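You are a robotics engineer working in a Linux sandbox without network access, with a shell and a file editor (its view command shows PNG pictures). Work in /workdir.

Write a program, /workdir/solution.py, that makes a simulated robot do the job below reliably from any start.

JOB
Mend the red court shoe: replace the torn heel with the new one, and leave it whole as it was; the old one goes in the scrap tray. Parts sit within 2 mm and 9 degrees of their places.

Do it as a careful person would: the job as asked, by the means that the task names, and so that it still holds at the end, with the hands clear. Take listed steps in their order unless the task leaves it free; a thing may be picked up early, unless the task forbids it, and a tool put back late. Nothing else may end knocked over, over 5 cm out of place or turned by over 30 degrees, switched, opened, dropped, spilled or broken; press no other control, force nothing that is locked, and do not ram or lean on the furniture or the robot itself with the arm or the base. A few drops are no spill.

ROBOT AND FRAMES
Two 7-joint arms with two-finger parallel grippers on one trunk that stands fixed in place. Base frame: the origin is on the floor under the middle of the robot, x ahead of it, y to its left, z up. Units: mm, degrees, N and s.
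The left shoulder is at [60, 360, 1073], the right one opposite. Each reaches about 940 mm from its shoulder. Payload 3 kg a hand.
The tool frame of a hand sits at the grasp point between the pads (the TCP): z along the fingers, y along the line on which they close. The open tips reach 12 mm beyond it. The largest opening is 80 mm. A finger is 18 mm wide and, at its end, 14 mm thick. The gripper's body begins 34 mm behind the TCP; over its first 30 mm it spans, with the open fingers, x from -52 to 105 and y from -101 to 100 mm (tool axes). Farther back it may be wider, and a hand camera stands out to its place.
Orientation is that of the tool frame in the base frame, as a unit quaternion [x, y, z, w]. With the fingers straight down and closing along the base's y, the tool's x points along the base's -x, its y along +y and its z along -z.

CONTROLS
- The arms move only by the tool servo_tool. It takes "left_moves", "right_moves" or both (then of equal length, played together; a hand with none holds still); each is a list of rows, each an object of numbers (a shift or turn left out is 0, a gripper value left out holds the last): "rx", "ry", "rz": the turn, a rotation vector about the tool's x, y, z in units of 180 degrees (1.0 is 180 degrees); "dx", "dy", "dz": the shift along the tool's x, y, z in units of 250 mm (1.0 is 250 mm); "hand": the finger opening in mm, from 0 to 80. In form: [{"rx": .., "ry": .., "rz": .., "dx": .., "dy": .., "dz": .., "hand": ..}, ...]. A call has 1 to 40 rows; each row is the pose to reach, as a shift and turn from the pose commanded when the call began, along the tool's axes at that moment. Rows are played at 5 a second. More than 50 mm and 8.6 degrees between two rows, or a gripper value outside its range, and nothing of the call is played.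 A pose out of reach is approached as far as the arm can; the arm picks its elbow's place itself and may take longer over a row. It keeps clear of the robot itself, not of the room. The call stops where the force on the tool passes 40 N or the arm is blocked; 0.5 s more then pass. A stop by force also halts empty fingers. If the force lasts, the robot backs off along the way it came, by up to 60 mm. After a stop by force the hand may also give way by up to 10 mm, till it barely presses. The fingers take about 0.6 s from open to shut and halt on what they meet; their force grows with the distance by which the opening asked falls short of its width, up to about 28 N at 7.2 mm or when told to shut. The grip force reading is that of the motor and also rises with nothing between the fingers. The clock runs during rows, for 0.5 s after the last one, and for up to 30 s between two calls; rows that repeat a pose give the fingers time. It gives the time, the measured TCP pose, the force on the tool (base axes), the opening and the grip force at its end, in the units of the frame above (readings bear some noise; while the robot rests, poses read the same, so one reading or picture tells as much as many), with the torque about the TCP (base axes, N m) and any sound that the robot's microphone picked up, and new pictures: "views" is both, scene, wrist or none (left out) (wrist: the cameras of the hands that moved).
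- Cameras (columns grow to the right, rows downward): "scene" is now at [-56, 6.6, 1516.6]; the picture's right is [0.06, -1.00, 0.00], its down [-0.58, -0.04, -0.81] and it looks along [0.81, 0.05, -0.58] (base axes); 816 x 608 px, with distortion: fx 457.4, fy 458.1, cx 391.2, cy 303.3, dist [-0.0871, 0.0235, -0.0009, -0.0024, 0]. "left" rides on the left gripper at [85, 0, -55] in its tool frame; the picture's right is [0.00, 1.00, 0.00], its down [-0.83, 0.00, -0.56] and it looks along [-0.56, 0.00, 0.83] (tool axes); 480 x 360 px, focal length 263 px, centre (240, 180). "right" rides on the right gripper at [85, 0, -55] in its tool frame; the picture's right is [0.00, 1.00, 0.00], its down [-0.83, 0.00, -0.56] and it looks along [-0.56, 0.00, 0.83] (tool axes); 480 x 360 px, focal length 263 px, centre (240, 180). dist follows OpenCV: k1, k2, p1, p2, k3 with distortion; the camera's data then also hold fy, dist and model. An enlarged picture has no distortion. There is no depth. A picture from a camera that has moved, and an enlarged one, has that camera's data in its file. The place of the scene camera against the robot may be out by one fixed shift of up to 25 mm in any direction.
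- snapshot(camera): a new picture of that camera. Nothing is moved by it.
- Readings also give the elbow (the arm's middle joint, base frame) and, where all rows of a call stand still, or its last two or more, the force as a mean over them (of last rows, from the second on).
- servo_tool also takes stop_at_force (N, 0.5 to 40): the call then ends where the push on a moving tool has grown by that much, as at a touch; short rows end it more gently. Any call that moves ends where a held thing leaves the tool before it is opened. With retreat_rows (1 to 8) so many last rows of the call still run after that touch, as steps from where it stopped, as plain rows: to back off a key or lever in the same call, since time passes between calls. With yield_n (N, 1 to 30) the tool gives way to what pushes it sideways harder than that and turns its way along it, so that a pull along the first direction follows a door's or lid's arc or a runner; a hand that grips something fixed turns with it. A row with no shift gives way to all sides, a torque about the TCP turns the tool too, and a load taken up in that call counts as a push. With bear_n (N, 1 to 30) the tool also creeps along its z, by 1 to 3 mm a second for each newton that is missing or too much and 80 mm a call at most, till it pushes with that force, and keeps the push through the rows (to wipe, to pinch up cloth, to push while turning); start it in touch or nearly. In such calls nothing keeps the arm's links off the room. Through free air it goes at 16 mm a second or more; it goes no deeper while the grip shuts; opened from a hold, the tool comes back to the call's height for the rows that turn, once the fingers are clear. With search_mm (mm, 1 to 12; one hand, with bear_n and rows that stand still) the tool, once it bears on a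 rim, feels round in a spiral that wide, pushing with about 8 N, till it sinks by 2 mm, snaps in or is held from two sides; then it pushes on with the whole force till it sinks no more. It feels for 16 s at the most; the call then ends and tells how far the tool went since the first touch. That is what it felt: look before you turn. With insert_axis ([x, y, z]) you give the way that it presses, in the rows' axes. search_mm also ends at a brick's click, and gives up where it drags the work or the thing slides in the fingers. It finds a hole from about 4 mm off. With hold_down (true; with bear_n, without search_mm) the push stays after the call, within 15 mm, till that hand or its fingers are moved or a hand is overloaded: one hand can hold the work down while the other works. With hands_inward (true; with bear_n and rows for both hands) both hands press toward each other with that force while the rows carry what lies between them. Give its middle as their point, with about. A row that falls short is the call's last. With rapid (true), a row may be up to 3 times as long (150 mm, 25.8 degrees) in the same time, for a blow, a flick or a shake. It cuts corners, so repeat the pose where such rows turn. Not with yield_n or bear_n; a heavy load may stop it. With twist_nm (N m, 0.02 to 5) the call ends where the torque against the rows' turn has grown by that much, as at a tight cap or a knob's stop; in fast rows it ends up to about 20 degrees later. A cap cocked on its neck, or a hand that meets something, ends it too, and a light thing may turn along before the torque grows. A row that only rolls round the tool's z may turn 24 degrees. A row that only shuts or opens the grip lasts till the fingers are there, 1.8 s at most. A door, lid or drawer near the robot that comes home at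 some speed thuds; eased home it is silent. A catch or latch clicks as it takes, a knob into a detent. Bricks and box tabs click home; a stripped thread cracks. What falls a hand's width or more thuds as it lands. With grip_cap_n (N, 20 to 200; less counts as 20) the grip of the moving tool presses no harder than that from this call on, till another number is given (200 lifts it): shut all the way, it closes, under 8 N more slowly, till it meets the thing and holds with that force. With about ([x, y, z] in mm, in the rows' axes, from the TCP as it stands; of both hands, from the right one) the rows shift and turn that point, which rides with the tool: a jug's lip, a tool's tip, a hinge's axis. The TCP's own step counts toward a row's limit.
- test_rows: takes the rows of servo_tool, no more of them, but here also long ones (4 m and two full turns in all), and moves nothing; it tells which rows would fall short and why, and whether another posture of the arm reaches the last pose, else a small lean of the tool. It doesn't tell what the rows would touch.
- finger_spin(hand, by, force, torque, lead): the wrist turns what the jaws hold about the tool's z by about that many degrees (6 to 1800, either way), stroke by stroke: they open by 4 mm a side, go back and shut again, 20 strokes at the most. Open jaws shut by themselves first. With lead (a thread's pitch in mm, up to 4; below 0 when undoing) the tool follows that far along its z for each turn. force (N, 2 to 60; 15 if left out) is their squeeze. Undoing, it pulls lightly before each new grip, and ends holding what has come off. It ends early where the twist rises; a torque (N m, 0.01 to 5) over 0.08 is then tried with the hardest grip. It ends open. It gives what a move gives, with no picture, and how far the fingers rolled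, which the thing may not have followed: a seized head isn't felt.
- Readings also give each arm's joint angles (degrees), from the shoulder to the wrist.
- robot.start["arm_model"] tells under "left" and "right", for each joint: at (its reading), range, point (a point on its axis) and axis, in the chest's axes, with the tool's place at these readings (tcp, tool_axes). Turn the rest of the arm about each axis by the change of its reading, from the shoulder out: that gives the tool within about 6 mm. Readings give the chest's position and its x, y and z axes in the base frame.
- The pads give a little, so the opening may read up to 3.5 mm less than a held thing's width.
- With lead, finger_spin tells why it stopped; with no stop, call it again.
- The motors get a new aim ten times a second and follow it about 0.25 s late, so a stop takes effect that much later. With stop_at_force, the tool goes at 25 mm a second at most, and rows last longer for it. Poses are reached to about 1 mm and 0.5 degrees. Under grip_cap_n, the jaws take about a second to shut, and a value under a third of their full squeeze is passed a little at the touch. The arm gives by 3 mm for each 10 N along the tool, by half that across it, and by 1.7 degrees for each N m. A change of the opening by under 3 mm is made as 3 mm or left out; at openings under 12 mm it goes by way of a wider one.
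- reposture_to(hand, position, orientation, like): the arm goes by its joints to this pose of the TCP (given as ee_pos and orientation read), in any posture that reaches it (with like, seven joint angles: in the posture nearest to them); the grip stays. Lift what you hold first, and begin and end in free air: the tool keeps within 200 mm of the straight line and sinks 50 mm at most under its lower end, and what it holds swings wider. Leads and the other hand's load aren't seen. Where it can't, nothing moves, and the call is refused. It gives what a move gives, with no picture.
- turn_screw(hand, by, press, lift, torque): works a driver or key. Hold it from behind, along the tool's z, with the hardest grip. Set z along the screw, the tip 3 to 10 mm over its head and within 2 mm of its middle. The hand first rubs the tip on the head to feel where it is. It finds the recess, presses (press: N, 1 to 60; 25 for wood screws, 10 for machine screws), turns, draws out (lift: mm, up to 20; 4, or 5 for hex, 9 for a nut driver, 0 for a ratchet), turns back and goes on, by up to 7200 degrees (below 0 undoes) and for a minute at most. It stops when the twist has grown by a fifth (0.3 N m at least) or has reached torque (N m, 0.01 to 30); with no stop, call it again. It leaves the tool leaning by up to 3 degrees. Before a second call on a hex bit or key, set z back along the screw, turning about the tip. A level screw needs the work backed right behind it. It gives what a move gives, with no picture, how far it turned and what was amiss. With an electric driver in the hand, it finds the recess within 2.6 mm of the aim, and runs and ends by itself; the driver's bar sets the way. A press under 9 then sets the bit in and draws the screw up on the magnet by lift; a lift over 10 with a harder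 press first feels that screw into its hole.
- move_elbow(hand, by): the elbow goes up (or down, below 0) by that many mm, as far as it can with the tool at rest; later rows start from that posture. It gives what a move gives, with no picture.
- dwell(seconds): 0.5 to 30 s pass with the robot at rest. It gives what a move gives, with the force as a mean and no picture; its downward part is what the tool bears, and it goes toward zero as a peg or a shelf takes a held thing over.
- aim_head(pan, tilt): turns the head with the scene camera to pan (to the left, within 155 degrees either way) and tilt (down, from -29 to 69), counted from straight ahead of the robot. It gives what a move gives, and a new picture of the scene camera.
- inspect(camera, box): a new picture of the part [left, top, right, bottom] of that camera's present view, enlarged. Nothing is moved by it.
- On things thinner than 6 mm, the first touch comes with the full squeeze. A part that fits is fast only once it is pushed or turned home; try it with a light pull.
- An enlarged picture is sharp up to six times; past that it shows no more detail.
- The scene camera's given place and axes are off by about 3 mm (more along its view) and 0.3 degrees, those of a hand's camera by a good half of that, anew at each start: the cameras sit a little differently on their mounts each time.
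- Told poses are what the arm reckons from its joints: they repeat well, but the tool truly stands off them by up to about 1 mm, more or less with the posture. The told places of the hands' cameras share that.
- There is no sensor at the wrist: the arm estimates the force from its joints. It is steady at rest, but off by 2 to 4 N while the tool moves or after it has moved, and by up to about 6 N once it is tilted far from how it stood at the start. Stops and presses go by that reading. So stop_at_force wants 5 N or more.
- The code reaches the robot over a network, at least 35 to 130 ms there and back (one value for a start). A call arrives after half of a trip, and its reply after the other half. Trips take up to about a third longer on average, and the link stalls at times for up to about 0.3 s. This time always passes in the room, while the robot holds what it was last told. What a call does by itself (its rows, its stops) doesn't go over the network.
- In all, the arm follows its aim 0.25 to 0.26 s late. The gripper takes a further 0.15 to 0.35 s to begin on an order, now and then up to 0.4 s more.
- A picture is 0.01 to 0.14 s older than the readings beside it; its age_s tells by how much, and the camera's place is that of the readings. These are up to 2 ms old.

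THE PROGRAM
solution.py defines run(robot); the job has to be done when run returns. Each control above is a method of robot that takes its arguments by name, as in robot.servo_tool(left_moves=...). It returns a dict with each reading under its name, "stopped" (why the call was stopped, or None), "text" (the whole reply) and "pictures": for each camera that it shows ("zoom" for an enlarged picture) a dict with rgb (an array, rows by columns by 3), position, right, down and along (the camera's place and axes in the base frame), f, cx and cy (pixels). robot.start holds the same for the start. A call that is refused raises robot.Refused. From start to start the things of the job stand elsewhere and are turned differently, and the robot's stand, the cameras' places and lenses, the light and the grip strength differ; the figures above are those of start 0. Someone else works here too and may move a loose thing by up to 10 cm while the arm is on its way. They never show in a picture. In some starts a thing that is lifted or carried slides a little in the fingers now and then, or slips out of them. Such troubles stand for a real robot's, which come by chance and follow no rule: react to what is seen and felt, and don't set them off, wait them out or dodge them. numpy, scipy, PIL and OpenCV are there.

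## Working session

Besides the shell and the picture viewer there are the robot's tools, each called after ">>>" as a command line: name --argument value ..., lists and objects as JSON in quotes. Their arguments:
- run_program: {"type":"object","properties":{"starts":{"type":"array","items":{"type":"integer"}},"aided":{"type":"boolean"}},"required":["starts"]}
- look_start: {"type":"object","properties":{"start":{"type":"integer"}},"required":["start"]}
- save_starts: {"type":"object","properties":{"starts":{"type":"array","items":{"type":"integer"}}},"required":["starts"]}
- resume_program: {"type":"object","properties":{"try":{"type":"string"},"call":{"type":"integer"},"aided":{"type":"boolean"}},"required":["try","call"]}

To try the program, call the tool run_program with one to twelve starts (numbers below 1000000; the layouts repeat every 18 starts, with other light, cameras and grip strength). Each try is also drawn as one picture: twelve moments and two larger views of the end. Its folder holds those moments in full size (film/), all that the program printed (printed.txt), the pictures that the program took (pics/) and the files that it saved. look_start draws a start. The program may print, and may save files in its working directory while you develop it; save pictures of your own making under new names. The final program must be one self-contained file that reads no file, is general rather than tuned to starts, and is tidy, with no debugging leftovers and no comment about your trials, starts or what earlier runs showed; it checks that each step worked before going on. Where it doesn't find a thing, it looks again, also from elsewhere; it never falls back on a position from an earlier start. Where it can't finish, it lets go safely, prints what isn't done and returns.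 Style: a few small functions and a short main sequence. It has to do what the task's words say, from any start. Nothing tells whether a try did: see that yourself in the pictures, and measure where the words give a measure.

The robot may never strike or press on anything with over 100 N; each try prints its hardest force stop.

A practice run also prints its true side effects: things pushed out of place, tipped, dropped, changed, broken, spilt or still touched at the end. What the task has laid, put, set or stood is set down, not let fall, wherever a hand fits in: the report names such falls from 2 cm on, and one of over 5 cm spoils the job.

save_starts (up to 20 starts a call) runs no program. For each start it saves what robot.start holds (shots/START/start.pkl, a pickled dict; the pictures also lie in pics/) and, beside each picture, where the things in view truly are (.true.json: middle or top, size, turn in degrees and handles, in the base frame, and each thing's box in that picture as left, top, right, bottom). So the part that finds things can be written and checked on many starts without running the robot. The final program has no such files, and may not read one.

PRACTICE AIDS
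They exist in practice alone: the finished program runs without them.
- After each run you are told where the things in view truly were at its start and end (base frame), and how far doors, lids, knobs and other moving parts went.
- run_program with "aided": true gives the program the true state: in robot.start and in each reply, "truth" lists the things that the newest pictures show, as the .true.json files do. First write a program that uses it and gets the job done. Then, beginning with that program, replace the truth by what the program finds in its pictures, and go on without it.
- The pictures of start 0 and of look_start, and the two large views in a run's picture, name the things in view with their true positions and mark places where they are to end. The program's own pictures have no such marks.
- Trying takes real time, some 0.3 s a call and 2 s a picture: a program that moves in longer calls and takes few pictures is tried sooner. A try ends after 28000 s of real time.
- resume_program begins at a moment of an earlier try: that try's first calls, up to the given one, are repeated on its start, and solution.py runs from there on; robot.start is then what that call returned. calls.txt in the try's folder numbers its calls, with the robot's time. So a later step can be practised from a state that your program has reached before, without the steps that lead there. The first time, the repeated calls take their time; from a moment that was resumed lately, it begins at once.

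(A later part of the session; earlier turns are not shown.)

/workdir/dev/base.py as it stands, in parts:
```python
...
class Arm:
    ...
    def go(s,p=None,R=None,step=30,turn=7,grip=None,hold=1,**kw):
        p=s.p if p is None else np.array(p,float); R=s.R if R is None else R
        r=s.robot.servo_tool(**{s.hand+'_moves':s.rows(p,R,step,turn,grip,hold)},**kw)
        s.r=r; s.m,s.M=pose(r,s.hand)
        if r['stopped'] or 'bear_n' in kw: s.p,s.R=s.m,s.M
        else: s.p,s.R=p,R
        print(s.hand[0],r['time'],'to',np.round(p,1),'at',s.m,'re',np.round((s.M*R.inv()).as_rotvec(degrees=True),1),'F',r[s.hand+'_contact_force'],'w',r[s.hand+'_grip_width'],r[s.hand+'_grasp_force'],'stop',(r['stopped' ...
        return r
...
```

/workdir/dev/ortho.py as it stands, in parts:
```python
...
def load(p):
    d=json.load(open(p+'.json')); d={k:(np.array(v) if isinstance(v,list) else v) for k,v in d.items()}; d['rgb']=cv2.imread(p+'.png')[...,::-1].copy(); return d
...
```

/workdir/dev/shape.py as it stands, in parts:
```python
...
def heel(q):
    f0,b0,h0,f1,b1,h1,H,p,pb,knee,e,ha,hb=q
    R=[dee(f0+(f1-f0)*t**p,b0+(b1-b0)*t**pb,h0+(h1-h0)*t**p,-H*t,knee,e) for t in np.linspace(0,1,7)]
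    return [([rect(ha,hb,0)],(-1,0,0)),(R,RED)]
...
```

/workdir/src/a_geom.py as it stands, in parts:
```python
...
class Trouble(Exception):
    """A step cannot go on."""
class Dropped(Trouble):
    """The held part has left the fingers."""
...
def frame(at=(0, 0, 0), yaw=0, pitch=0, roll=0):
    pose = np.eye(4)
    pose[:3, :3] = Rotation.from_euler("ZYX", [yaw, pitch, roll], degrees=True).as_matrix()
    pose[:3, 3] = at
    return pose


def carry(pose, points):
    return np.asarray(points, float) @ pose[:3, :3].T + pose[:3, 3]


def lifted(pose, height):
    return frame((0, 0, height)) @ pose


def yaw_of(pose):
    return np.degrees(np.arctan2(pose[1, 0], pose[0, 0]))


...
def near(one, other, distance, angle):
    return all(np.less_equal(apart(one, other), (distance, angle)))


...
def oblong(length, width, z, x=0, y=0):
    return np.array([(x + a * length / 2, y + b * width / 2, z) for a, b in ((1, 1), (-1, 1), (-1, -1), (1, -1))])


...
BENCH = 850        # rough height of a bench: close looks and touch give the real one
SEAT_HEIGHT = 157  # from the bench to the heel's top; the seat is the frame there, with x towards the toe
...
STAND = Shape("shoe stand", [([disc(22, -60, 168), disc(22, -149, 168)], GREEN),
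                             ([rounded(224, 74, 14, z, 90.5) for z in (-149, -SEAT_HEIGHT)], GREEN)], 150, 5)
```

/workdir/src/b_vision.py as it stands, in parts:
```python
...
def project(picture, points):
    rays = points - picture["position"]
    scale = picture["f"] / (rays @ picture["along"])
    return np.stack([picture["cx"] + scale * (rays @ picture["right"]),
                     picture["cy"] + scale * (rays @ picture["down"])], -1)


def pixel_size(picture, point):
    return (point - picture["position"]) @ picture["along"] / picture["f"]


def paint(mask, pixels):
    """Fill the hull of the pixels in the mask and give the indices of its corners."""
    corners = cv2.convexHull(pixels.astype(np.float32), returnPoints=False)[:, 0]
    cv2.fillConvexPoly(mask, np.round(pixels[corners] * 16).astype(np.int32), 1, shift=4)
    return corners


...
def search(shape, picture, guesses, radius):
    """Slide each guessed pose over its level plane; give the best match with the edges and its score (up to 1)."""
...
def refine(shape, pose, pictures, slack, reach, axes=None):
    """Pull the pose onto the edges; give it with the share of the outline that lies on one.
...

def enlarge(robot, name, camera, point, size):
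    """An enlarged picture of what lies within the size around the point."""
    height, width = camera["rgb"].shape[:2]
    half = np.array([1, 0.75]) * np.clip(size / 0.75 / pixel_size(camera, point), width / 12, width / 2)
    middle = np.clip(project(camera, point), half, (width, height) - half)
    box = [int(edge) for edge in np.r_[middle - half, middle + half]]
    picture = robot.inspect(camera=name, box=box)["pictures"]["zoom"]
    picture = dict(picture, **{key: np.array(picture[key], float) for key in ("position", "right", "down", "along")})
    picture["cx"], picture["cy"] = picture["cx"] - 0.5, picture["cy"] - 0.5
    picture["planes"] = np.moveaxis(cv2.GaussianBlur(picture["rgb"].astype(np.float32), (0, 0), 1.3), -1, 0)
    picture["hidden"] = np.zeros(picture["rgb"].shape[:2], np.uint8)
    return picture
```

```bash
cd /workdir; cat dev/base.py; cat dev/e7.py; cat dev/t_scene.py; cat dev/vis0.py; cat dev/ortho.py; cat dev/mont.py
```

```text
import numpy as np, cv2, pickle, json
from scipy.spatial.transform import Rotation as Rot

def pose(r, hand):
    return np.array(r[hand+'_ee_pos'],float), Rot.from_quat(r[hand+'_orientation'])

def down(yaw=0., tilt=0.):
    # fingers down; yaw about base z; tilt>0: camera looks more down (fingers lean back toward camera side)
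    return Rot.from_euler('z',yaw,degrees=True)*Rot.from_euler('y',tilt,degrees=True)*Rot.from_quat([0,1,0,0])

class Arm:
    def __init__(s, robot, hand):
        s.robot=robot; s.hand=hand; s.r=robot.start
        s.p,s.R=pose(robot.start,hand)
    def rows(s,p,R,step=30,turn=7,grip=None,hold=0):
        d=s.R.inv().apply(np.array(p,float)-s.p); w=(s.R.inv()*R).as_rotvec(degrees=True)
        n=int(max(1,np.ceil(np.linalg.norm(d)/step),np.ceil(np.linalg.norm(w)/turn)))
        out=[]
        for k in list(range(1,n+1))+[n]*hold:
            a=d*k/n/250; b=w*k/n/180
            row=dict(dx=a[0],dy=a[1],dz=a[2],rx=b[0],ry=b[1],rz=b[2])
            row={k:float(v) for k,v in row.items()}
            if grip is not None: row['hand']=float(grip)
            out.append(row)
        return out
    def go(s,p=None,R=None,step=30,turn=7,grip=None,hold=1,**kw):
        p=s.p if p is None else np.array(p,float); R=s.R if R is None else R
        r=s.robot.servo_tool(**{s.hand+'_moves':s.rows(p,R,step,turn,grip,hold)},**kw)
        s.r=r; s.m,s.M=pose(r,s.hand)
        if r['stopped'] or 'bear_n' in kw: s.p,s.R=s.m,s.M
        else: s.p,s.R=p,R
        print(s.hand[0],r['time'],'to',np.round(p,1),'at',s.m,'re',np.round((s.M*R.inv()).as_rotvec(degrees=True),1),'F',r[s.hand+'_contact_force'],'w',r[s.hand+'_grip_width'],r[s.hand+'_grasp_force'],'stop',(r['stopped'] or '')[:60], extra(r))
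        return r
def extra(r):
    return [l for l in r['text'].split('\n') if not l.startswith(('left','right','time','chest','head','stop'))]
def project(pic,P):
    d=np.atleast_2d(P)-pic['position']
    x=d@pic['right']/(d@pic['along']); y=d@pic['down']/(d@pic['along'])
    if 'dist' in pic:
        k1,k2,p1,p2,k3=pic['dist']; r2=x*x+y*y; g=1+k1*r2+k2*r2*r2+k3*r2**3
        x,y=x*g+2*p1*x*y+p2*(r2+2*x*x), y*g+p1*(r2+2*y*y)+2*p2*x*y
    return np.stack([pic['f']*x+pic['cx'],pic.get('fy',pic['f'])*y+pic['cy']],-1)
def zoom(robot,cam,pic,P,mm):
    u,v=project(pic,P)[0]; h=mm*pic['f']/((np.array(P)-pic['position'])@pic['along'])
    H,W=pic['rgb'].shape[:2]
    return robot.inspect(camera=cam,box=[int(max(0,u-h)),int(max(0,v-h*.75)),int(min(W,u+h)),int(min(H,v+h*.75))])['pictures']['zoom']
def thing(r,name):
    t=r['truth']
    if isinstance(t,dict): t=t.get('things',t)
    for o in t:
        if o['name']==name and 'centre' in o: return o
np.set_printoptions(suppress=True,precision=2)
def T(r,*names):
    for n in names:
        o=thing(r,n)
        print('    ',n,o and (o['centre'],o['yaw'],o['tilt'],o['foot_top_z']))
def lean(R,tx,ty):
    return Rot.from_euler('y',-tx,degrees=True)*Rot.from_euler('x',ty,degrees=True)*R
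def G(yaw,t=15): return down(yaw,-t)
def run(robot):
    R=Arm(robot,'right'); L=Arm(robot,'left')
    Z=np.array([0,0,1.])
    N=np.array([657,96,873.]); B=np.array([663,-54,868.])
    out=[]
    def look(A,P,yaw,el,dist,mm,label,ext=None):
        g=G(yaw,90-el-34.1)
        cam=P-g.apply([-0.561,0,0.828])*dist
        p=cam-g.apply([85,0,-55])
        A.go(p+Z*50,g); r=A.go(p,g,hold=2,views='wrist')
        z=zoom(robot,A.hand,r['pictures'][A.hand],P,mm)
        out.append((label,z))
    L.go([600,120,1100])
    for yaw,el,d in [(-39,45,200),(-39,70,200),(0,80,200),(50,45,260),(-100,45,260),(-10,20,260),(-39,15,260),(50,20,260)]:
        look(L,N,yaw,el,d,50,'heel')
    L.go([550,250,1150],down(0))
    R.go([600,-80,1100])
    for yaw,el,d in [(0,45,200),(0,75,220),(30,25,240),(-30,45,220)]:
        look(R,B,yaw,el,d,50,'block')
    R.go([600,-80,1120])
    for yaw,el,d in [(90,45,160),(90,70,160),(0,45,160),(0,15,160),(45,30,160),(90,15,160)]:
        look(R,np.array([761,-126.5,1010]),yaw,el,d,32,'tip')
    pickle.dump(out,open('shapes.pkl','wb'))
import sys,pickle,json,time
exec(open('src/a_geom.py').read()+open('src/b_vision.py').read())
np.set_printoptions(suppress=True,precision=1,linewidth=200)
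def undist(p):
    K=np.array([[p['f'],0,p['cx']],[0,p['fy'],p['cy']],[0,0,1]]); K2=K.copy(); K2[1,1]=p['f']
    q=dict(p); q['rgb']=cv2.undistort(p['rgb'],K,p['dist'],None,K2); q['hidden']=np.zeros(q['rgb'].shape[:2],np.uint8); return q
for i in range(18):
    s=pickle.load(open(f'shots/{i}/start.pkl','rb')); pic=undist(s['pictures']['scene'])
    tr={o['name']:o for f in ('scene','left','right') for o in json.load(open(f'shots/{i}/pics/000_{f}.true.json'))['things'] if 'centre' in o}
    line=f'{i:2d}'
    for shape,h,yaws,name in [(STAND,SEAT_HEIGHT,range(0,360,10),'small heel tip'),(HEEL,46,range(0,360,20),'new heel'),(BLOCK,24,range(0,90,15),'drilled block'),(TRAY,28,range(0,180,10),'scrap tray')]:
        t=time.time()
        T,sc=search(shape,pic,[frame((x,y,BENCH+h),a) for x in (600,800) for y in (-300,-100,100,300) for a in yaws],100)
        o=tr.get(name)
        line+=f' | {sc:.2f} '+(f"{T[0,3]-o['centre'][0]:4.0f} {T[1,3]-o['centre'][1]:4.0f} {(yaw_of(T)-o['yaw']+180)%360-180:4.0f}" if o else str(T[:2,3]))+f' {time.time()-t:.1f}s'
    print(line,flush=True)
import numpy as np, cv2
from scipy.spatial.transform import Rotation as Rot
from scipy.ndimage import map_coordinates
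from scipy.optimize import least_squares
np.set_printoptions(suppress=True,precision=2,linewidth=200)
def frame(at=(0,0,0),yaw=0.,pitch=0.):
    T=np.eye(4); T[:3,:3]=Rot.from_euler('ZY',[yaw,pitch],degrees=True).as_matrix(); T[:3,3]=at; return T
def carry(T,P): return np.asarray(P,float)@T[:3,:3].T+T[:3,3]
def project(pic,P):
    d=P-pic['position']; z=d@pic['along']
    return np.stack([pic['cx']+pic['f']*(d@pic['right'])/z,pic['cy']+pic['f']*(d@pic['down'])/z],-1)
def outline(layers,T,pic,gap=1.0):
    H,W=pic['rgb'].shape[:2]; cover=np.zeros((H,W),np.uint8); out=[]
    for li,(rings,w) in enumerate(layers):
        pts=[];nor=[]
        for k in range(max(1,len(rings)-1)):
            V=np.concatenate(rings[k:k+2]); uv=project(pic,carry(T,V))
            i=cv2.convexHull(uv.astype(np.float32),returnPoints=False)[:,0]
            cv2.fillConvexPoly(cover,np.round(uv[i]*16).astype(np.int32),1,shift=4)
            for a,b in zip(i,np.roll(i,-1)):
                n=int(np.ceil(np.linalg.norm(V[b]-V[a])/gap)); t=uv[b]-uv[a]
                pts+=[V[a]+(V[b]-V[a])*(j+.5)/n for j in range(n)]; nor+=[np.array([t[1],-t[0]])/np.hypot(*t)]*n
        pts=np.array(pts);nor=np.array(nor)
        q=np.round(project(pic,carry(T,pts))+2*nor).astype(int)
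        ok=(q[:,0]>3)&(q[:,0]<W-4)&(q[:,1]>3)&(q[:,1]<H-4)
        ok[ok]=cover[q[ok,1],q[ok,0]]==0
        out.append((pts[ok],nor[ok],w))
    return out
def edges(pic,uv,nor,w,reach):
    g=cv2.GaussianBlur(np.log(pic['rgb']+12.).astype(np.float32)@np.float32(w),(0,0),1.3)
    s=np.arange(-reach-2,reach+3.)
    q=uv[:,None]+s[None,:,None]*nor[:,None]
    p=map_coordinates(g,[q[...,1],q[...,0]],order=1,mode='nearest')
    d=p[:,:-2]-p[:,2:]; i=np.argmax(d[:,1:-1],1)+1; r=np.arange(len(i))
    a,b,c=d[r,i-1],d[r,i],d[r,i+1]
    off=s[i+1]+np.clip((a-c)/(2*np.minimum(a-2*b+c,-1e-6)),-1,1)
    return uv+off[:,None]*nor,b
def dee(front,back,half,z,knee=0.5,e=2.0,n=15):
    a=np.linspace(-np.pi/2,np.pi/2,n); k=back+(front-back)*knee
    x=k-(k-back)*np.abs(np.cos(a))**(2/e); y=half*np.sign(a)*np.abs(np.sin(a))**(2/e)
    return np.c_[np.r_[x,front,front],np.r_[y,half,-half],np.full(n+2,z)]
def rect(a,b,z): return np.array([[a,b,z],[-a,b,z],[-a,-b,z],[a,-b,z]],float)*[.5,.5,1]
def disc(d,z,n=16):
    a=np.arange(n)*2*np.pi/n; return np.c_[d/2*np.cos(a),d/2*np.sin(a),np.full(n,z)]
def draw(layers,T,pic,col=(0,255,0)):
    im=np.ascontiguousarray(pic['rgb']).copy()
    for P,n,w in outline(layers,T,pic):
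        for u in project(pic,carry(T,P)): cv2.circle(im,tuple(np.round(u*16).astype(int)),12,col,-1,shift=4)
    return im
def sheet(ims,cols,path,w=480):
    ims=[cv2.resize(i,(w,w*3//4),interpolation=cv2.INTER_AREA) for i in ims]
    while len(ims)%cols: ims.append(np.zeros_like(ims[0]))
    cv2.imwrite(path,np.vstack([np.hstack(ims[i:i+cols]) for i in range(0,len(ims),cols)])[...,::-1])
import sys,json; sys.path.insert(0,'dev')
from vis0 import *
def load(p):
    d=json.load(open(p+'.json')); d={k:(np.array(v) if isinstance(v,list) else v) for k,v in d.items()}; d['rgb']=cv2.imread(p+'.png')[...,::-1].copy(); return d
def ortho(pic,z,x0,x1,y0,y1,s,step):
    X,Y=np.meshgrid(np.arange(x1,x0,-1/s),np.arange(y1,y0,-1/s),indexing='ij')
    uv=project(pic,np.stack([X,Y,np.full_like(X,z)],-1)).astype(np.float32)
    im=cv2.remap(pic['rgb'],uv[...,0],uv[...,1],cv2.INTER_CUBIC)
    im=np.clip(im*1.5,0,255).astype(np.uint8)
    for x in np.arange(np.ceil(x0/step)*step,x1,step):
        r=min(int((x1-x)*s),im.shape[0]-1); im[r,::4]=(255,255,0); cv2.putText(im,str(int(x)),(0,r),0,.4,(255,255,0))
    for y in np.arange(np.ceil(y0/step)*step,y1,step):
        c=min(int((y1-y)*s),im.shape[1]-1); im[::4,c]=(255,255,0); cv2.putText(im,str(int(y)),(c,12),0,.4,(255,255,0))
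    return im
if __name__=='__main__':
    a=ortho(load('runs/002_start0/pics/002_zoom'),858,680,840,-180,120,3,20)
    b=ortho(load('runs/002_start0/pics/013_right'),858,680,840,-180,120,3,20)
    c=ortho(load('runs/006_start0/pics/030_zoom'),1007,745,777,-141.5,-111.5,15,5)
    d=ortho(load('runs/005_start0/pics/006_right'),878,610,770,-310,-160,3,20)
    cv2.imwrite('pics/m.png',np.vstack([np.hstack([a,c]),np.hstack([b,d])])[...,::-1])
import sys
from PIL import Image, ImageDraw
def mont(out, files, cols=3, w=600):
    ims=[Image.open(f).convert('RGB') for f in files]
    h=int(w*.75)
    rows=(len(ims)+cols-1)//cols
    W=Image.new('RGB',(cols*w,rows*h))
    for i,(im,f) in enumerate(zip(ims,files)):
        s=min(w/im.width,h/im.height); im=im.resize((int(im.width*s),int(im.height*s)),Image.LANCZOS)
        ImageDraw.Draw(im).text((3,3),f.replace('runs/','').replace('pics/',''),fill=(255,255,0))
        W.paste(im,((i%cols)*w,(i//cols)*h))
    W.save(out)
if __name__=='__main__':
    mont('/workdir/pics/m.png',sys.argv[3:],int(sys.argv[1]),int(sys.argv[2]))
```

View /workdir/start0/pics/000_scene.png

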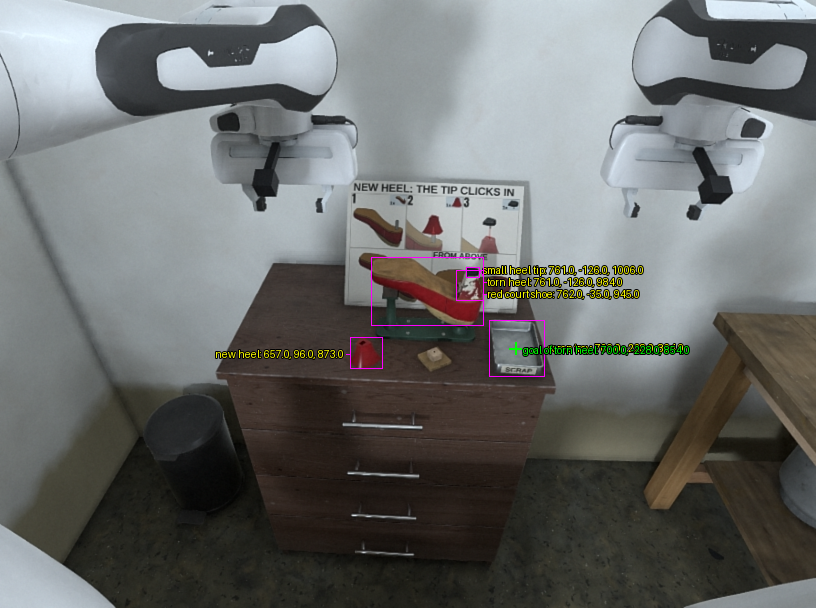

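```bash
cd /workdir; python3 - <<'E'
import json,pickle,numpy as np
for i in range(18):
    tr={o['name']:o for f in ('scene','left','right') for o in json.load(open(f'shots/{i}/pics/000_{f}.true.json'))['things'] if 'centre' in o}
    s=pickle.load(open(f'shots/{i}/start.pkl','rb'))
    print(i,*[(n.split()[-1],tr[n]['centre'],tr[n]['yaw']) for n in ('small heel tip','new heel','drilled block','scrap tray') if n in tr], s['left_ee_pos'],s['right_ee_pos'], s['head pan, tilt'] if 'head pan, tilt' in s else '')
print([k for k in s])
print(json.dumps(s['arm_model'],default=str)[:3000])
E
python3 - <<'E'
import cv2,numpy as np
ims=[cv2.resize(cv2.imread(f'/workdir/shots/{i}/pics/000_scene.png')[150:450,200:620],(378,270)) for i in range(18)]
for i,m in enumerate(ims): cv2.putText(m,str(i),(3,15),0,.6,(0,255,255),2)
ims+= [np.zeros_like(ims[0])]*2
cv2.imwrite('/workdir/pics/m.png',np.vstack([np.hstack(ims[i:i+5]) for i in range(0,20,5)]))
E
```

```text
0 ('tip', [761.0, -126.0, 1006.0], 90.0) ('heel', [657.0, 96.0, 873.0], -39.0) ('tray', [700.0, -228.0, 864.0], -93.0) [563.3, 181.8, 1239.7] [551.1, -359.5, 1254.1] [3.5, 35.4]
1 ('tip', [761.0, -27.0, 1006.0], 90.0) ('heel', [719.0, 233.0, 873.0], -90.0) ('tray', [731.0, -136.0, 864.0], -87.0) [513.0, 179.9, 1299.2] [515.8, -239.6, 1222.9] [-0.9, 36.7]
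2 ('tip', [711.0, -76.0, 1006.0], 90.0) ('heel', [614.0, 83.0, 873.0], 123.0) ('block', [620.0, -58.0, 862.0], -76.0) ('tray', [665.0, -190.0, 864.0], -91.0) [610.7, 202.7, 1249.4] [564.7, -274.0, 1211.4] [-2.4, 38.8]
3 ('tip', [711.0, -27.0, 1006.0], 90.0) ('heel', [606.0, 148.0, 873.0], -50.0) ('block', [607.0, 59.0, 862.0], -66.0) ('tray', [679.0, -135.0, 864.0], -89.0) [444.1, 195.7, 1295.6] [560.9, -196.8, 1197.2] [12.2, 42.3]
4 ('tip', [711.0, -176.0, 1006.0], 90.0) ('heel', [676.0, 137.0, 873.0], -27.0) ('block', [606.0, -144.0, 862.0], -67.0) ('tray', [702.0, -279.0, 864.0], -86.0) [508.3, 161.1, 1231.9] [521.0, -364.9, 1209.5] [-7.3, 38.8]
5 ('tip', [711.0, -177.0, 1006.0], 90.0) ('heel', [729.0, 179.0, 873.0], -50.0) ('block', [598.0, -150.0, 862.0], -73.0) ('tray', [643.0, -291.0, 864.0], -95.0) [517.5, 162.4, 1228.9] [582.6, -315.5, 1273.6] [-7.4, 37.4]
6 ('tip', [761.0, -77.0, 1006.0], 90.0) ('heel', [725.0, 230.0, 873.0], 80.0) ('tray', [713.0, -185.0, 864.0], -81.0) [504.4, 238.1, 1272.1] [486.2, -239.0, 1223.0] [-0.7, 36.6]
7 ('tip', [711.0, -77.0, 1006.0], 90.0) ('heel', [639.0, 225.0, 873.0], 131.0) ('tray', [674.0, -186.0, 864.0], -97.0) [577.8, 271.0, 1259.2] [559.1, -254.8, 1213.3] [-0.8, 39.0]
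8 ('tip', [711.0, -77.0, 1006.0], 90.0) ('heel', [608.0, 148.0, 873.0], 38.0) ('block', [617.0, 19.0, 862.0], -116.0) ('tray', [655.0, -185.0, 864.0], -95.0) [548.5, 230.9, 1233.2] [469.3, -243.3, 1191.6] [-4.5, 39.9]
9 ('tip', [711.0, -27.0, 1006.0], 90.0) ('heel', [683.0, 289.0, 873.0], 65.0) ('block', [602.0, 101.0, 862.0], -69.0) ('tray', [637.0, -130.0, 864.0], -91.0) [499.6, 292.6, 1208.7] [631.7, -240.0, 1259.3] [7.2, 39.5]
10 ('tip', [761.0, -77.0, 1006.0], 90.0) ('heel', [693.0, 215.0, 873.0], 75.0) ('block', [654.0, -59.0, 862.0], -75.0) ('tray', [724.0, -190.0, 864.0], -94.0) [542.5, 238.8, 1202.8] [600.2, -231.2, 1221.3] [-0.6, 36.5]
11 ('tip', [761.0, -77.0, 1006.0], 90.0) ('heel', [719.0, 189.0, 873.0], 87.0) ('block', [667.0, 3.0, 862.0], -89.0) ('tray', [722.0, -192.0, 864.0], -96.0) [522.5, 187.0, 1230.0] [514.4, -199.6, 1220.4] [-3.0, 36.3]
12 ('tip', [761.0, -127.0, 1006.0], 90.0) ('heel', [710.0, 162.0, 873.0], 54.0) ('block', [649.0, -98.0, 862.0], -83.0) ('tray', [736.0, -233.0, 864.0], -94.0) [656.5, 188.7, 1192.8] [481.5, -214.5, 1225.8] [-5.1, 37.0]
13 ('tip', [711.0, -77.0, 1006.0], 90.0) ('heel', [627.0, 203.0, 873.0], 150.0) ('block', [614.0, 39.0, 862.0], -104.0) ('tray', [675.0, -190.0, 864.0], -87.0) [662.2, 214.7, 1192.5] [558.0, -234.6, 1202.6] [-1.9, 38.9]
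14 ('tip', [711.0, -76.0, 1006.0], 90.0) ('heel', [678.0, 219.0, 873.0], -96.0) ('tray', [670.0, -181.0, 864.0], -87.0) [485.2, 206.8, 1247.6] [584.6, -275.7, 1219.2] [-1.7, 37.9]
15 ('tip', [761.0, -77.0, 1006.0], 90.0) ('heel', [738.0, 201.0, 873.0], -55.0) ('block', [644.0, -53.0, 862.0], -90.0) ('tray', [703.0, -177.0, 864.0], -94.0) [612.4, 277.7, 1202.4] [473.6, -212.7, 1194.9] [2.5, 36.9]
16 ('tip', [761.0, -27.0, 1006.0], 90.0) ('heel', [671.0, 118.0, 873.0], 171.0) [537.0, 261.6, 1295.8] [479.1, -203.3, 1271.4] [2.1, 29.5]
17 ('tip', [761.0, -127.0, 1006.0], 90.0) ('heel', [767.0, 153.0, 873.0], -15.0) ('tray', [710.0, -236.0, 864.0], -84.0) [566.8, 139.8, 1286.5] [577.2, -327.9, 1246.6] [-4.6, 36.4]
['stopped', 'text', 'time', 'left_ee_pos', 'left_orientation', 'left_contact_force', 'left_ft_torque', 'left_grip_width', 'left_grasp_force', 'left_joint angles', 'left_elbow', 'right_ee_pos', 'right_orientation', 'right_contact_force', 'right_ft_torque', 'right_grip_width', 'right_grasp_force', 'right_joint angles', 'right_elbow', 'chest position', 'chest axes', 'head pan, tilt', 'pictures', 'arm_model']
{"left": {"at": [18.55, 0.67, 4.94, 85.86, -0.04, 93.47, 23.45], "range": [[-164.0, 164.0], [-99.0, 99.0], [-164.0, 164.0], [6.0, 174.0], [-164.0, 164.0], [-33.0, 179.0], [-209.0, 119.0]], "point": [[60.0, 360.0, 0.0], [60.0, 360.0, 0.0], [63.5, 358.8, 316.0], [139.2, 325.9, 315.0], [486.2, 175.2, 420.6], [486.2, 175.2, 420.6], [566.8, 140.1, 313.6]], "axis": [[0.0, 0.0, -1.0], [0.3182, 0.948, 0.0], [-0.0111, 0.0037, -0.9999], [0.3987, 0.9171, -0.001], [-0.9154, 0.3979, -0.0605], [0.3986, 0.9171, -0.0004], [0.0002, 0.0003, 1.0]], "slides": [false, false, false, false, false, false, false], "tcp": [566.8, 140.1, 213.6], "tool_axes": [[-1.0, 0.0007, 0.0002], [0.0007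, 1.0, -0.0003], [-0.0002, -0.0003, -1.0]]}, "right": {"at": [1.44, -7.24, 1.98, 101.05, 0.25, 86.25, 3.39], "range": [[-164.0, 164.0], [-99.0, 99.0], [-164.0, 164.0], [6.0, 174.0], [-164.0, 164.0], [-33.0, 179.0], [-209.0, 119.0]], "point": [[60.0, -360.0, 0.0], [60.0, -360.0, 0.0], [20.2, -361.0, 313.5], [101.9, -356.1, 323.9], [489.8, -332.8, 380.7], [489.8, -332.8, 380.7], [577.5, -327.6, 273.6]], "axis": [[0.0, 0.0, 1.0], [-0.0251, 0.9997, 0.0], [-0.126, -0.0032, 0.992], [-0.0593, 0.9982, -0.0044], [0.996, 0.0589, -0.0665], [-0.059, 0.9983, 0.0], [-0.001, -0.0001, -1.0]], "slides": [false, false, false, false, false, false, false], "tcp": [577.4, -327.6, 173.6], "tool_axes": [[-1.0, 0.0001, 0.001], [0.0001, 1.0, -0.0001], [-0.001, -0.0001, -1.0]]}}
```

View /workdir/pics/m.png

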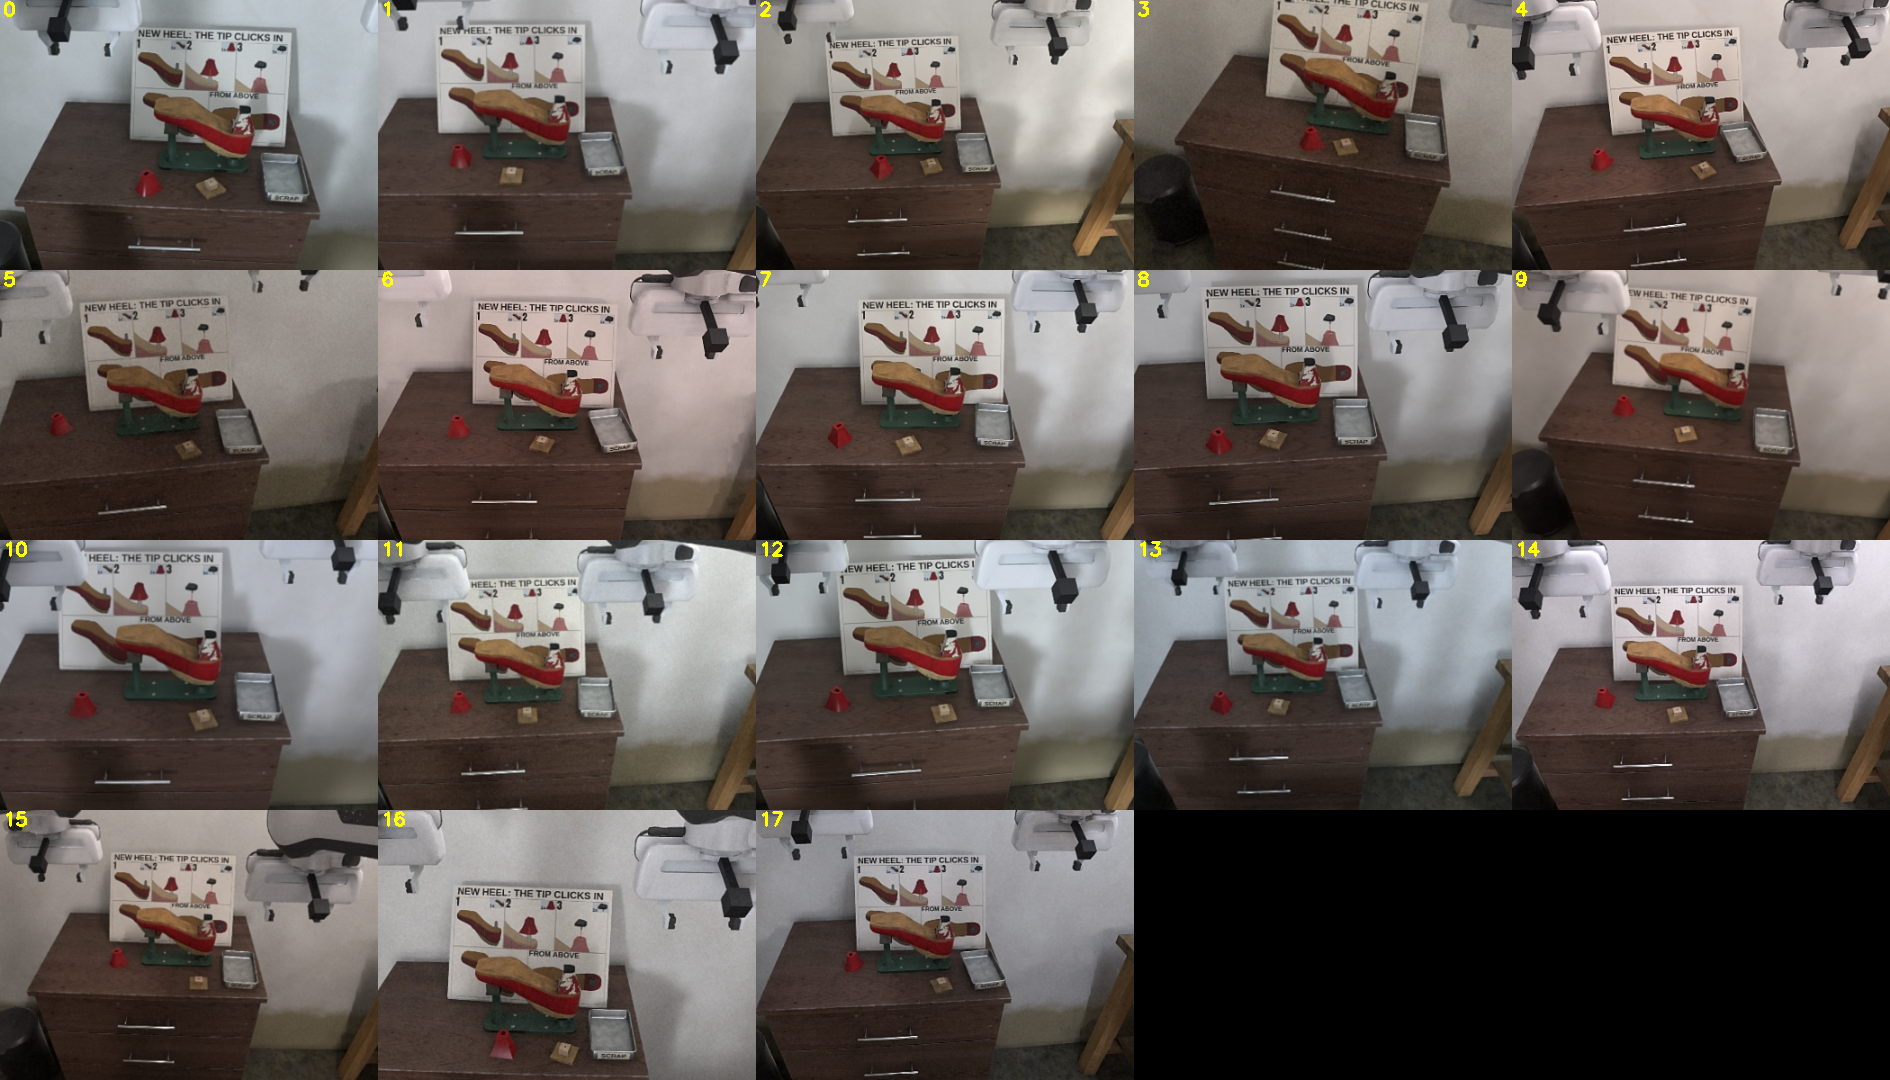

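```bash
cd /workdir; python3 - <<'E'
import re
s=open('src/b_vision.py').read()
s=s.replace('''def enlarge(robot, name, camera, point, size):
    """An enlarged picture of what lies within the size around the point."""
    height, width = camera["rgb"].shape[:2]
    half = np.array([1, 0.75]) * np.clip(size / 0.75 / pixel_size(camera, point), width / 12, width / 2)
    middle = np.clip(project(camera, point), half, (width, height) - half)
''','''def enlarge(robot, name, camera, point, size):
    """An enlarged picture of what lies within the size around the point."""
    whole = np.array(camera["rgb"].shape[1::-1])
    half = whole / 2 * np.clip(2 * size / pixel_size(camera, point) / whole[1], 1 / 6, 1)
    middle = np.clip(project(camera, point), half, whole - half)
''')
open('src/b_vision.py','w').write(s)
E
cat > src/c_arm.py <<'E'


# ---------------------------------------------------------------- arms

DOWN = frame(pitch=180)  # fingers straight down, the hand's camera on the -x side
FINGERTIP = 12.3
HOVER = 45


def grip_at(point, turn=0, lean=12):
    """The tool's pose with the fingertips at the point, leaning towards its camera."""
    return frame(point, turn, -lean) @ DOWN @ frame((0, 0, -FINGERTIP))


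def lattice(low, high):
    return np.array(list(product(*(np.linspace(a, b, int((b - a) / 16) + 2) for a, b in zip(low, high)))))


HAND = np.concatenate([lattice((-32, -102, -100), (32, 102, -34)), lattice((-52, -30, -100), (-32, 30, -45)),
                       lattice((65, -22, -80), (105, 22, -35)), lattice((-50, -50, -200), (50, 50, -100))])
FINGERS = lattice((-9, -54, -34), (9, 54, FINGERTIP))


class Arm:
    def __init__(self, robot, side):
        self.robot, self.side = robot, side
        self.sign = 1 if side == "left" else -1
        self.shoulder = np.array([60, 360 * self.sign, 1073])
        self.rest = grip_at((450, 380 * self.sign, 1180))
        self.load = self.in_hand = None
        self.read(robot.start)
        self.first_pose, self.first_picture = self.pose, robot.start["pictures"][side]

    def read(self, reply):
        self.pose = frame(reply[self.side + "_ee_pos"])
        self.pose[:3, :3] = Rotation.from_quat(reply[self.side + "_orientation"]).as_matrix()
        self.width = reply[self.side + "_grip_width"]
        self.force = np.array(reply[self.side + "_contact_force"])
        self.heard = reply["text"].partition("heard:")[2].partition("\n")[0]

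    def wrist_turn(self, pose):
        """The hand's yaw at the middle of the wrist's range, and the pose's yaw counted from there."""
        out = pose[:3, 3] - self.shoulder
        middle = np.degrees(np.arctan2(out[1], out[0])) - 45 * self.sign
        return middle, (yaw_of(pose @ DOWN) - middle + 180) % 360 - 180

    def spare_reach(self, pose):
        x, y, z = carry(inv(pose), self.shoulder)
        return min(712 - np.hypot(np.hypot(x, y) - 88, z + 207), 158 - abs(self.wrist_turn(pose)[1]))

    def line(self, start, end, step):
        """Poses from start to end, turning the way round that the wrist can go."""
        ends = []
        for pose in start, end:
            _, pitch, roll = Rotation.from_matrix((pose @ DOWN)[:3, :3]).as_euler("ZYX", degrees=True)
            ends.append(np.r_[pose[:3, 3], sum(self.wrist_turn(pose)), pitch, roll])
        way = np.abs(ends[1] - ends[0])
        count = int(max(norm(way[:3]) / step, way[3:].sum() / 7)) + 1
        return [frame(at[:3], *at[3:]) @ DOWN for at in np.linspace(*ends, count + 1)[1:]]

    def play(self, poses, opening=None, **options):
        """Play the poses as rows; tell whether the robot stopped on the way."""
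        for first in range(0, len(poses), 24):
            rows = []
            for pose in poses[first:first + 24]:
                step = inv(self.pose) @ pose
                values = np.r_[step[:3, 3] / 250, Rotation.from_matrix(step[:3, :3]).as_rotvec() / np.pi]
                rows.append(dict(zip(("dx", "dy", "dz", "rx", "ry", "rz"), values.tolist())))
                if opening is not None:
                    rows[-1]["hand"] = opening
            reply = self.robot.servo_tool(**{self.side + "_moves": rows + rows[-1:]}, **options)
            self.read(reply)
            if self.load and self.width < 15:
                lost, self.load = self.load, None
                raise Dropped(f"the {lost.name} slipped out of the {self.side} hand")
            if reply["stopped"]:
                return True
        return False

    def move(self, *goals, step=30, opening=None):
        """Go through free air."""
        poses = [pose for start, end in zip((self.pose,) + goals, goals) for pose in self.line(start, end, step)]
        if self.play(poses, opening):
            raise Trouble(f"the {self.side} arm met something on its way")

    def feel(self, goal, force=6, step=2):
        """Go slowly towards the goal; tell whether something was met."""
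        return self.play(self.line(self.pose, goal, step), stop_at_force=force)

    def fingers(self, opening):
        self.play([self.pose] * 4, opening)

    def release(self):
        self.load = None
        self.fingers(self.width + 16)

    def held_pose(self):
        return self.pose @ self.in_hand

    def look(self, point, size):
        """An enlarged picture from the hand, with the fingers marked as hiding the view."""
        moved, camera = self.pose @ inv(self.first_pose), dict(self.first_picture)
        camera["position"] = carry(moved, camera["position"])
        for axis in "right", "down", "along":
            camera[axis] = moved[:3, :3] @ camera[axis]
        picture = enlarge(self.robot, self.side, camera, point, size)
        for side in -1, 1:
            finger = np.r_[oblong(22, 17, FINGERTIP + 2, y=side * (self.width / 2 + 7.5)),
                           oblong(24, 30, -34, y=side * (self.width / 2 + 14))]
            paint(picture["hidden"], project(picture, carry(self.pose, finger)))
        return picture
E
cat > src/d_shop.py <<'E'


# ---------------------------------------------------------------- the workplace

# What the hands keep clear of, as boxes in the seat's frame: the heel, the shoe, the bench, the leaflet behind.
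OBSTACLES = [(frame(), (-16, -16, -50), (16, 16, 9)),
             (frame(), (-42, -37, -200), (60, 37, -40)),
             (frame((126, 0, 9), pitch=-30), (-110, -42, -140), (0, 42, 0)),
             (frame(), (120, -43, -200), (175, 43, 11)),
             (frame(), (175, -30, -200), (211, 30, 11)),
             (frame(), (-999, -999, -999), (999, 999, -SEAT_HEIGHT)),
             (frame((0, -62, -SEAT_HEIGHT), roll=24), (-160, -500, -200), (340, 0, 295))]
ENOUGH_ROOM = 12


class Workplace:
    def __init__(self, robot):
        self.robot = robot
        self.left, self.right = Arm(robot, "left"), Arm(robot, "right")
        self.seat = None
        self.scene_error = np.zeros(3)
        self.places = {}

    def clearance(self, points):
        least = np.inf
        for pose, low, high in OBSTACLES:
            local = carry(inv(self.seat @ pose), points)
            out = np.maximum(low - local, local - high)
            least = min(least, (norm(np.maximum(out, 0), axis=1) + np.minimum(out.max(1), 0)).min())
        return least

    def room(self, arm, pose):
        """The margin that an arm has at a pose, against obstacles and the end of its reach."""
        spare = min(arm.spare_reach(pose), arm.spare_reach(lifted(pose, HOVER)))
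        return spare if spare < -20 else min(spare + ENOUGH_ROOM / 2, self.clearance(carry(pose, HAND)))

    def travel(self, arm, goal, opening=None):
        """Go to the goal over the lowest level that is clear, once the other arm is out of the way."""
        points = np.r_[HAND, FINGERS, carry(arm.in_hand, corners_of(arm.load)) if arm.load else FINGERS]
        lowest = min(arm.pose[2, 3], goal[2, 3])
        for level in np.arange(lowest, max(lowest + 1, self.seat[2, 3] + 100), 10):
            start, end = (lifted(pose, max(0, level - pose[2, 3])) for pose in (arm.pose, goal))
            if all(self.clearance(carry(pose, points)) > ENOUGH_ROOM for pose in arm.line(start, end, 20)):
                break
        arm.move(start, end, goal, opening=opening)

    def withdraw(self, *arms):
        for arm in arms:
            if not near(arm.pose, arm.rest, 10, 10):
                self.travel(arm, arm.rest)

    def overview(self, point, size):
        """Turn the head to the point and enlarge what lies around it."""
        x, y, z = point - self.robot.start["pictures"]["scene"]["position"]
        reply = self.robot.aim_head(pan=np.degrees(np.arctan2(y, x)), tilt=np.degrees(np.arctan2(-z, np.hypot(x, y))))
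        picture = enlarge(self.robot, "scene", reply["pictures"]["scene"], point, size)
        picture["position"] -= self.scene_error
        return picture

    def find_stand(self):
        for arm in self.left, self.right:
            arm.move(arm.rest)
        for across in 0, 300, -300:
            picture = self.overview(np.array([700, across, BENCH + 50]), 330)
            guesses = [frame((x, across + y, BENCH + SEAT_HEIGHT), yaw)
                       for x, y, yaw in product((600, 800), (-200, 0, 200), range(0, 360, 10))]
            seat, score = search(STAND, picture, guesses, 100)
            if score > 0.45:
                return refine(STAND, seat, [picture], (20, 20, 0.01, 0.01, 0.01, 10), 10)[0]
        raise Trouble("the shoe's stand is not to be seen")

    def survey(self, shape, height):
        """Find a thing that stands on the bench, in front of the leaflet, with the head's camera."""
        for along in 120, -100, 340:
            middle = carry(self.seat, (along, 70, -SEAT_HEIGHT))
            picture = self.overview(middle, 290 if along == 120 else 200)
            guesses = [self.seat @ frame((x, 80, height - SEAT_HEIGHT), yaw)
                       for x, yaw in product((-120, 120, 360), range(0, 360, 15))]
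            pose, score = search(shape, picture, guesses, 120)
            if score > 0.4:
                self.places[shape.name] = refine(shape, pose, [picture], (9, 9, 0.01, 0.01, 0.01, 10), 6)[0]
                return self.places[shape.name]
            self.withdraw(self.left, self.right)
        raise Trouble(f"the {shape.name} is not to be seen")

    def locate(self, arm, shape, pose, hover, radius, turns=(0,), slack=(9, 9, 2, 0.3, 0.3, 10)):
        """Measure a thing's pose from two sides, ending at the hover pose over it; None if it isn't there.

        The hand keeps one orientation, so the error of its camera's place is the same as for the held part.
        """
        asides = [lifted(hover, 25) @ frame((0, side, 0)) for side in (55, -55)]
        self.travel(arm, max(asides, key=lambda aside: min(arm.spare_reach(aside), self.room(arm, aside))))
        pictures = [self.look_past_load(arm, pose, shape.size + radius)]
        found, score = search(shape, pictures[0], [pose @ frame(yaw=turn) for turn in turns], radius)
        if score < 0.3:
            return None
        self.travel(arm, frame(found[:3, 3] - pose[:3, 3]) @ hover)
        pictures.append(self.look_past_load(arm, found, shape.size + 4))
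        found, share = refine(shape, found, pictures, slack, 2 * shape.grain + slack[2])
        return found if share > 0.5 else None

    def look_past_load(self, arm, pose, size):
        picture = arm.look(pose[:3, 3], size)
        if arm.load:
            for rings, _ in arm.load.layers:
                paint(picture["hidden"], project(picture, carry(arm.held_pose(), np.concatenate(rings) * 1.1)))
        return picture
E
cat >> src/a_geom.py <<'E'


def corners_of(shape):
    return np.concatenate([ring for rings, _ in shape.layers for ring in rings])
E
cat > dev/t_plan.py <<'E'
import sys,pickle,json,time
exec(''.join(open(f'src/{n}.py').read() for n in ('a_geom','b_vision','c_arm','d_shop')))
np.set_printoptions(suppress=True,precision=0,linewidth=200)
class R: pass
print(len(HAND))
for i in range(18):
    r=R(); r.start=pickle.load(open(f'shots/{i}/start.pkl','rb'))
    tr={o['name']:o for f in ('scene','left','right') for o in json.load(open(f'shots/{i}/pics/000_{f}.true.json'))['things'] if 'centre' in o}
    w=Workplace(r); c=tr['small heel tip']['centre']; w.seat=frame((c[0],c[1],1007.5),90)
    h=tr['new heel']; heel=frame((*h['centre'][:2],896),h['yaw'])
    G=[grip_at((0,0,-12),t) for t in (0,-90,90,180)]
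    print(i,c[:2],'seat R',np.array([w.room(w.right,w.seat@g) for g in G]),'L',np.array([w.room(w.left,w.seat@g) for g in G]),'heel R',np.array([w.room(w.right,heel@g) for g in G]),'L',np.array([w.room(w.left,heel@g) for g in G]),
      'any',max((round(w.room(w.left,heel@grip_at((0,0,-12),t))),t) for t in range(0,360,15)))
E
python3 dev/t_plan.py
```

```text
1155
0 [761.0, -126.0] seat R [23. 23. -6.  8.] L [-104.  -36. -116.  -48.] heel R [ 27. -18. -17. -27.] L [ 27. -18. -17. -27.] any (34, 15)
1 [761.0, -27.0] seat R [ 23.  23. -46. -22.] L [-49.  23. -68.   4.] heel R [-123. -126.  -56.  -60.] L [ 10. -19. -17. -23.] any (12, 15)
2 [711.0, -76.0] seat R [23. 23. 23.  5.] L [-36.  23. -49.   8.] heel R [-27. -19. -39. -15.] L [-27. -19. -39. -15.] any (14, 240)
3 [711.0, -27.0] seat R [23. 23.  4.  2.] L [ -2.  23. -25.   8.] heel R [  3. -36. -19. -32.] L [  3. -36. -19. -32.] any (23, 45)
4 [711.0, -176.0] seat R [23. 23. 23.  8.] L [ -97.  -29. -104.  -36.] heel R [ 29. -40.   7. -10.] L [29. 18.  7.  0.] any (50, 345)
5 [711.0, -177.0] seat R [23. 23. 23.  8.] L [ -98.  -30. -105.  -36.] heel R [ -63. -111.  -11.  -65.] L [ 38. -19.  -0. -18.] any (42, 45)
6 [761.0, -77.0] seat R [ 23.  23. -27.   6.] L [-75.  -3. -91. -24.] heel R [ -57.  -64. -123. -131.] L [  1.   2. -14.  21.] any (45, 240)
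7 [711.0, -77.0] seat R [23. 23. 23.  5.] L [-36.  23. -50.   8.] heel R [-24.  -4. -75. -31.] L [-15.  -4.  -0.  57.] any (58, 165)
8 [711.0, -77.0] seat R [23. 23. 23.  5.] L [-36.  23. -50.   8.] heel R [-18.  24. -28. -17.] L [-18.  25. -28. -17.] any (34, 300)
9 [711.0, -27.0] seat R [23. 23.  4.  2.] L [ -2.  23. -25.   8.] heel R [ -60.  -89. -119. -149.] L [12. 22. -8. 11.] any (45, 255)
10 [761.0, -77.0] seat R [ 23.  23. -27.   6.] L [-75.  -3. -91. -24.] heel R [ -21.  -34.  -85. -100.] L [ 2. 33.  3. 34.] any (51, 225)
11 [761.0, -77.0] seat R [ 23.  23. -27.   6.] L [-75.  -3. -91. -24.] heel R [-31. -28. -97. -95.] L [-17. -12. -18.  15.] any (17, 195)
12 [761.0, -127.0] seat R [23. 23. -6.  8.] L [-104.  -37. -117.  -49.] heel R [-17. -26. -51. -84.] L [-17.  32.  -7.   1.] any (42, 225)
13 [711.0, -77.0] seat R [23. 23. 23.  5.] L [-36.  23. -50.   8.] heel R [-11. -15. -50.  14.] L [-11. -15.  -1.  42.] any (48, 165)
14 [711.0, -76.0] seat R [23. 23. 23.  5.] L [-36.  23. -49.   8.] heel R [-87. -83. -21. -10.] L [ 20. -15.  -8.  -9.] any (35, 45)
15 [761.0, -77.0] seat R [ 23.  23. -27.   6.] L [-75.  -3. -91. -24.] heel R [ -88. -132.  -38.  -81.] L [ 18. -16. -18. -17.] any (18, 345)
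16 [761.0, -27.0] seat R [ 23.  23. -46. -22.] L [-49.  23. -68.   4.] heel R [-41. -38. -36.   4.] L [-41. -38. -36.   4.] any (5, 195)
17 [761.0, -127.0] seat R [23. 23. -6.  8.] L [-104.  -37. -117.  -49.] heel R [ -49. -115.  -42. -108.] L [-18. -19. -20. -30.] any (4, 330)
```

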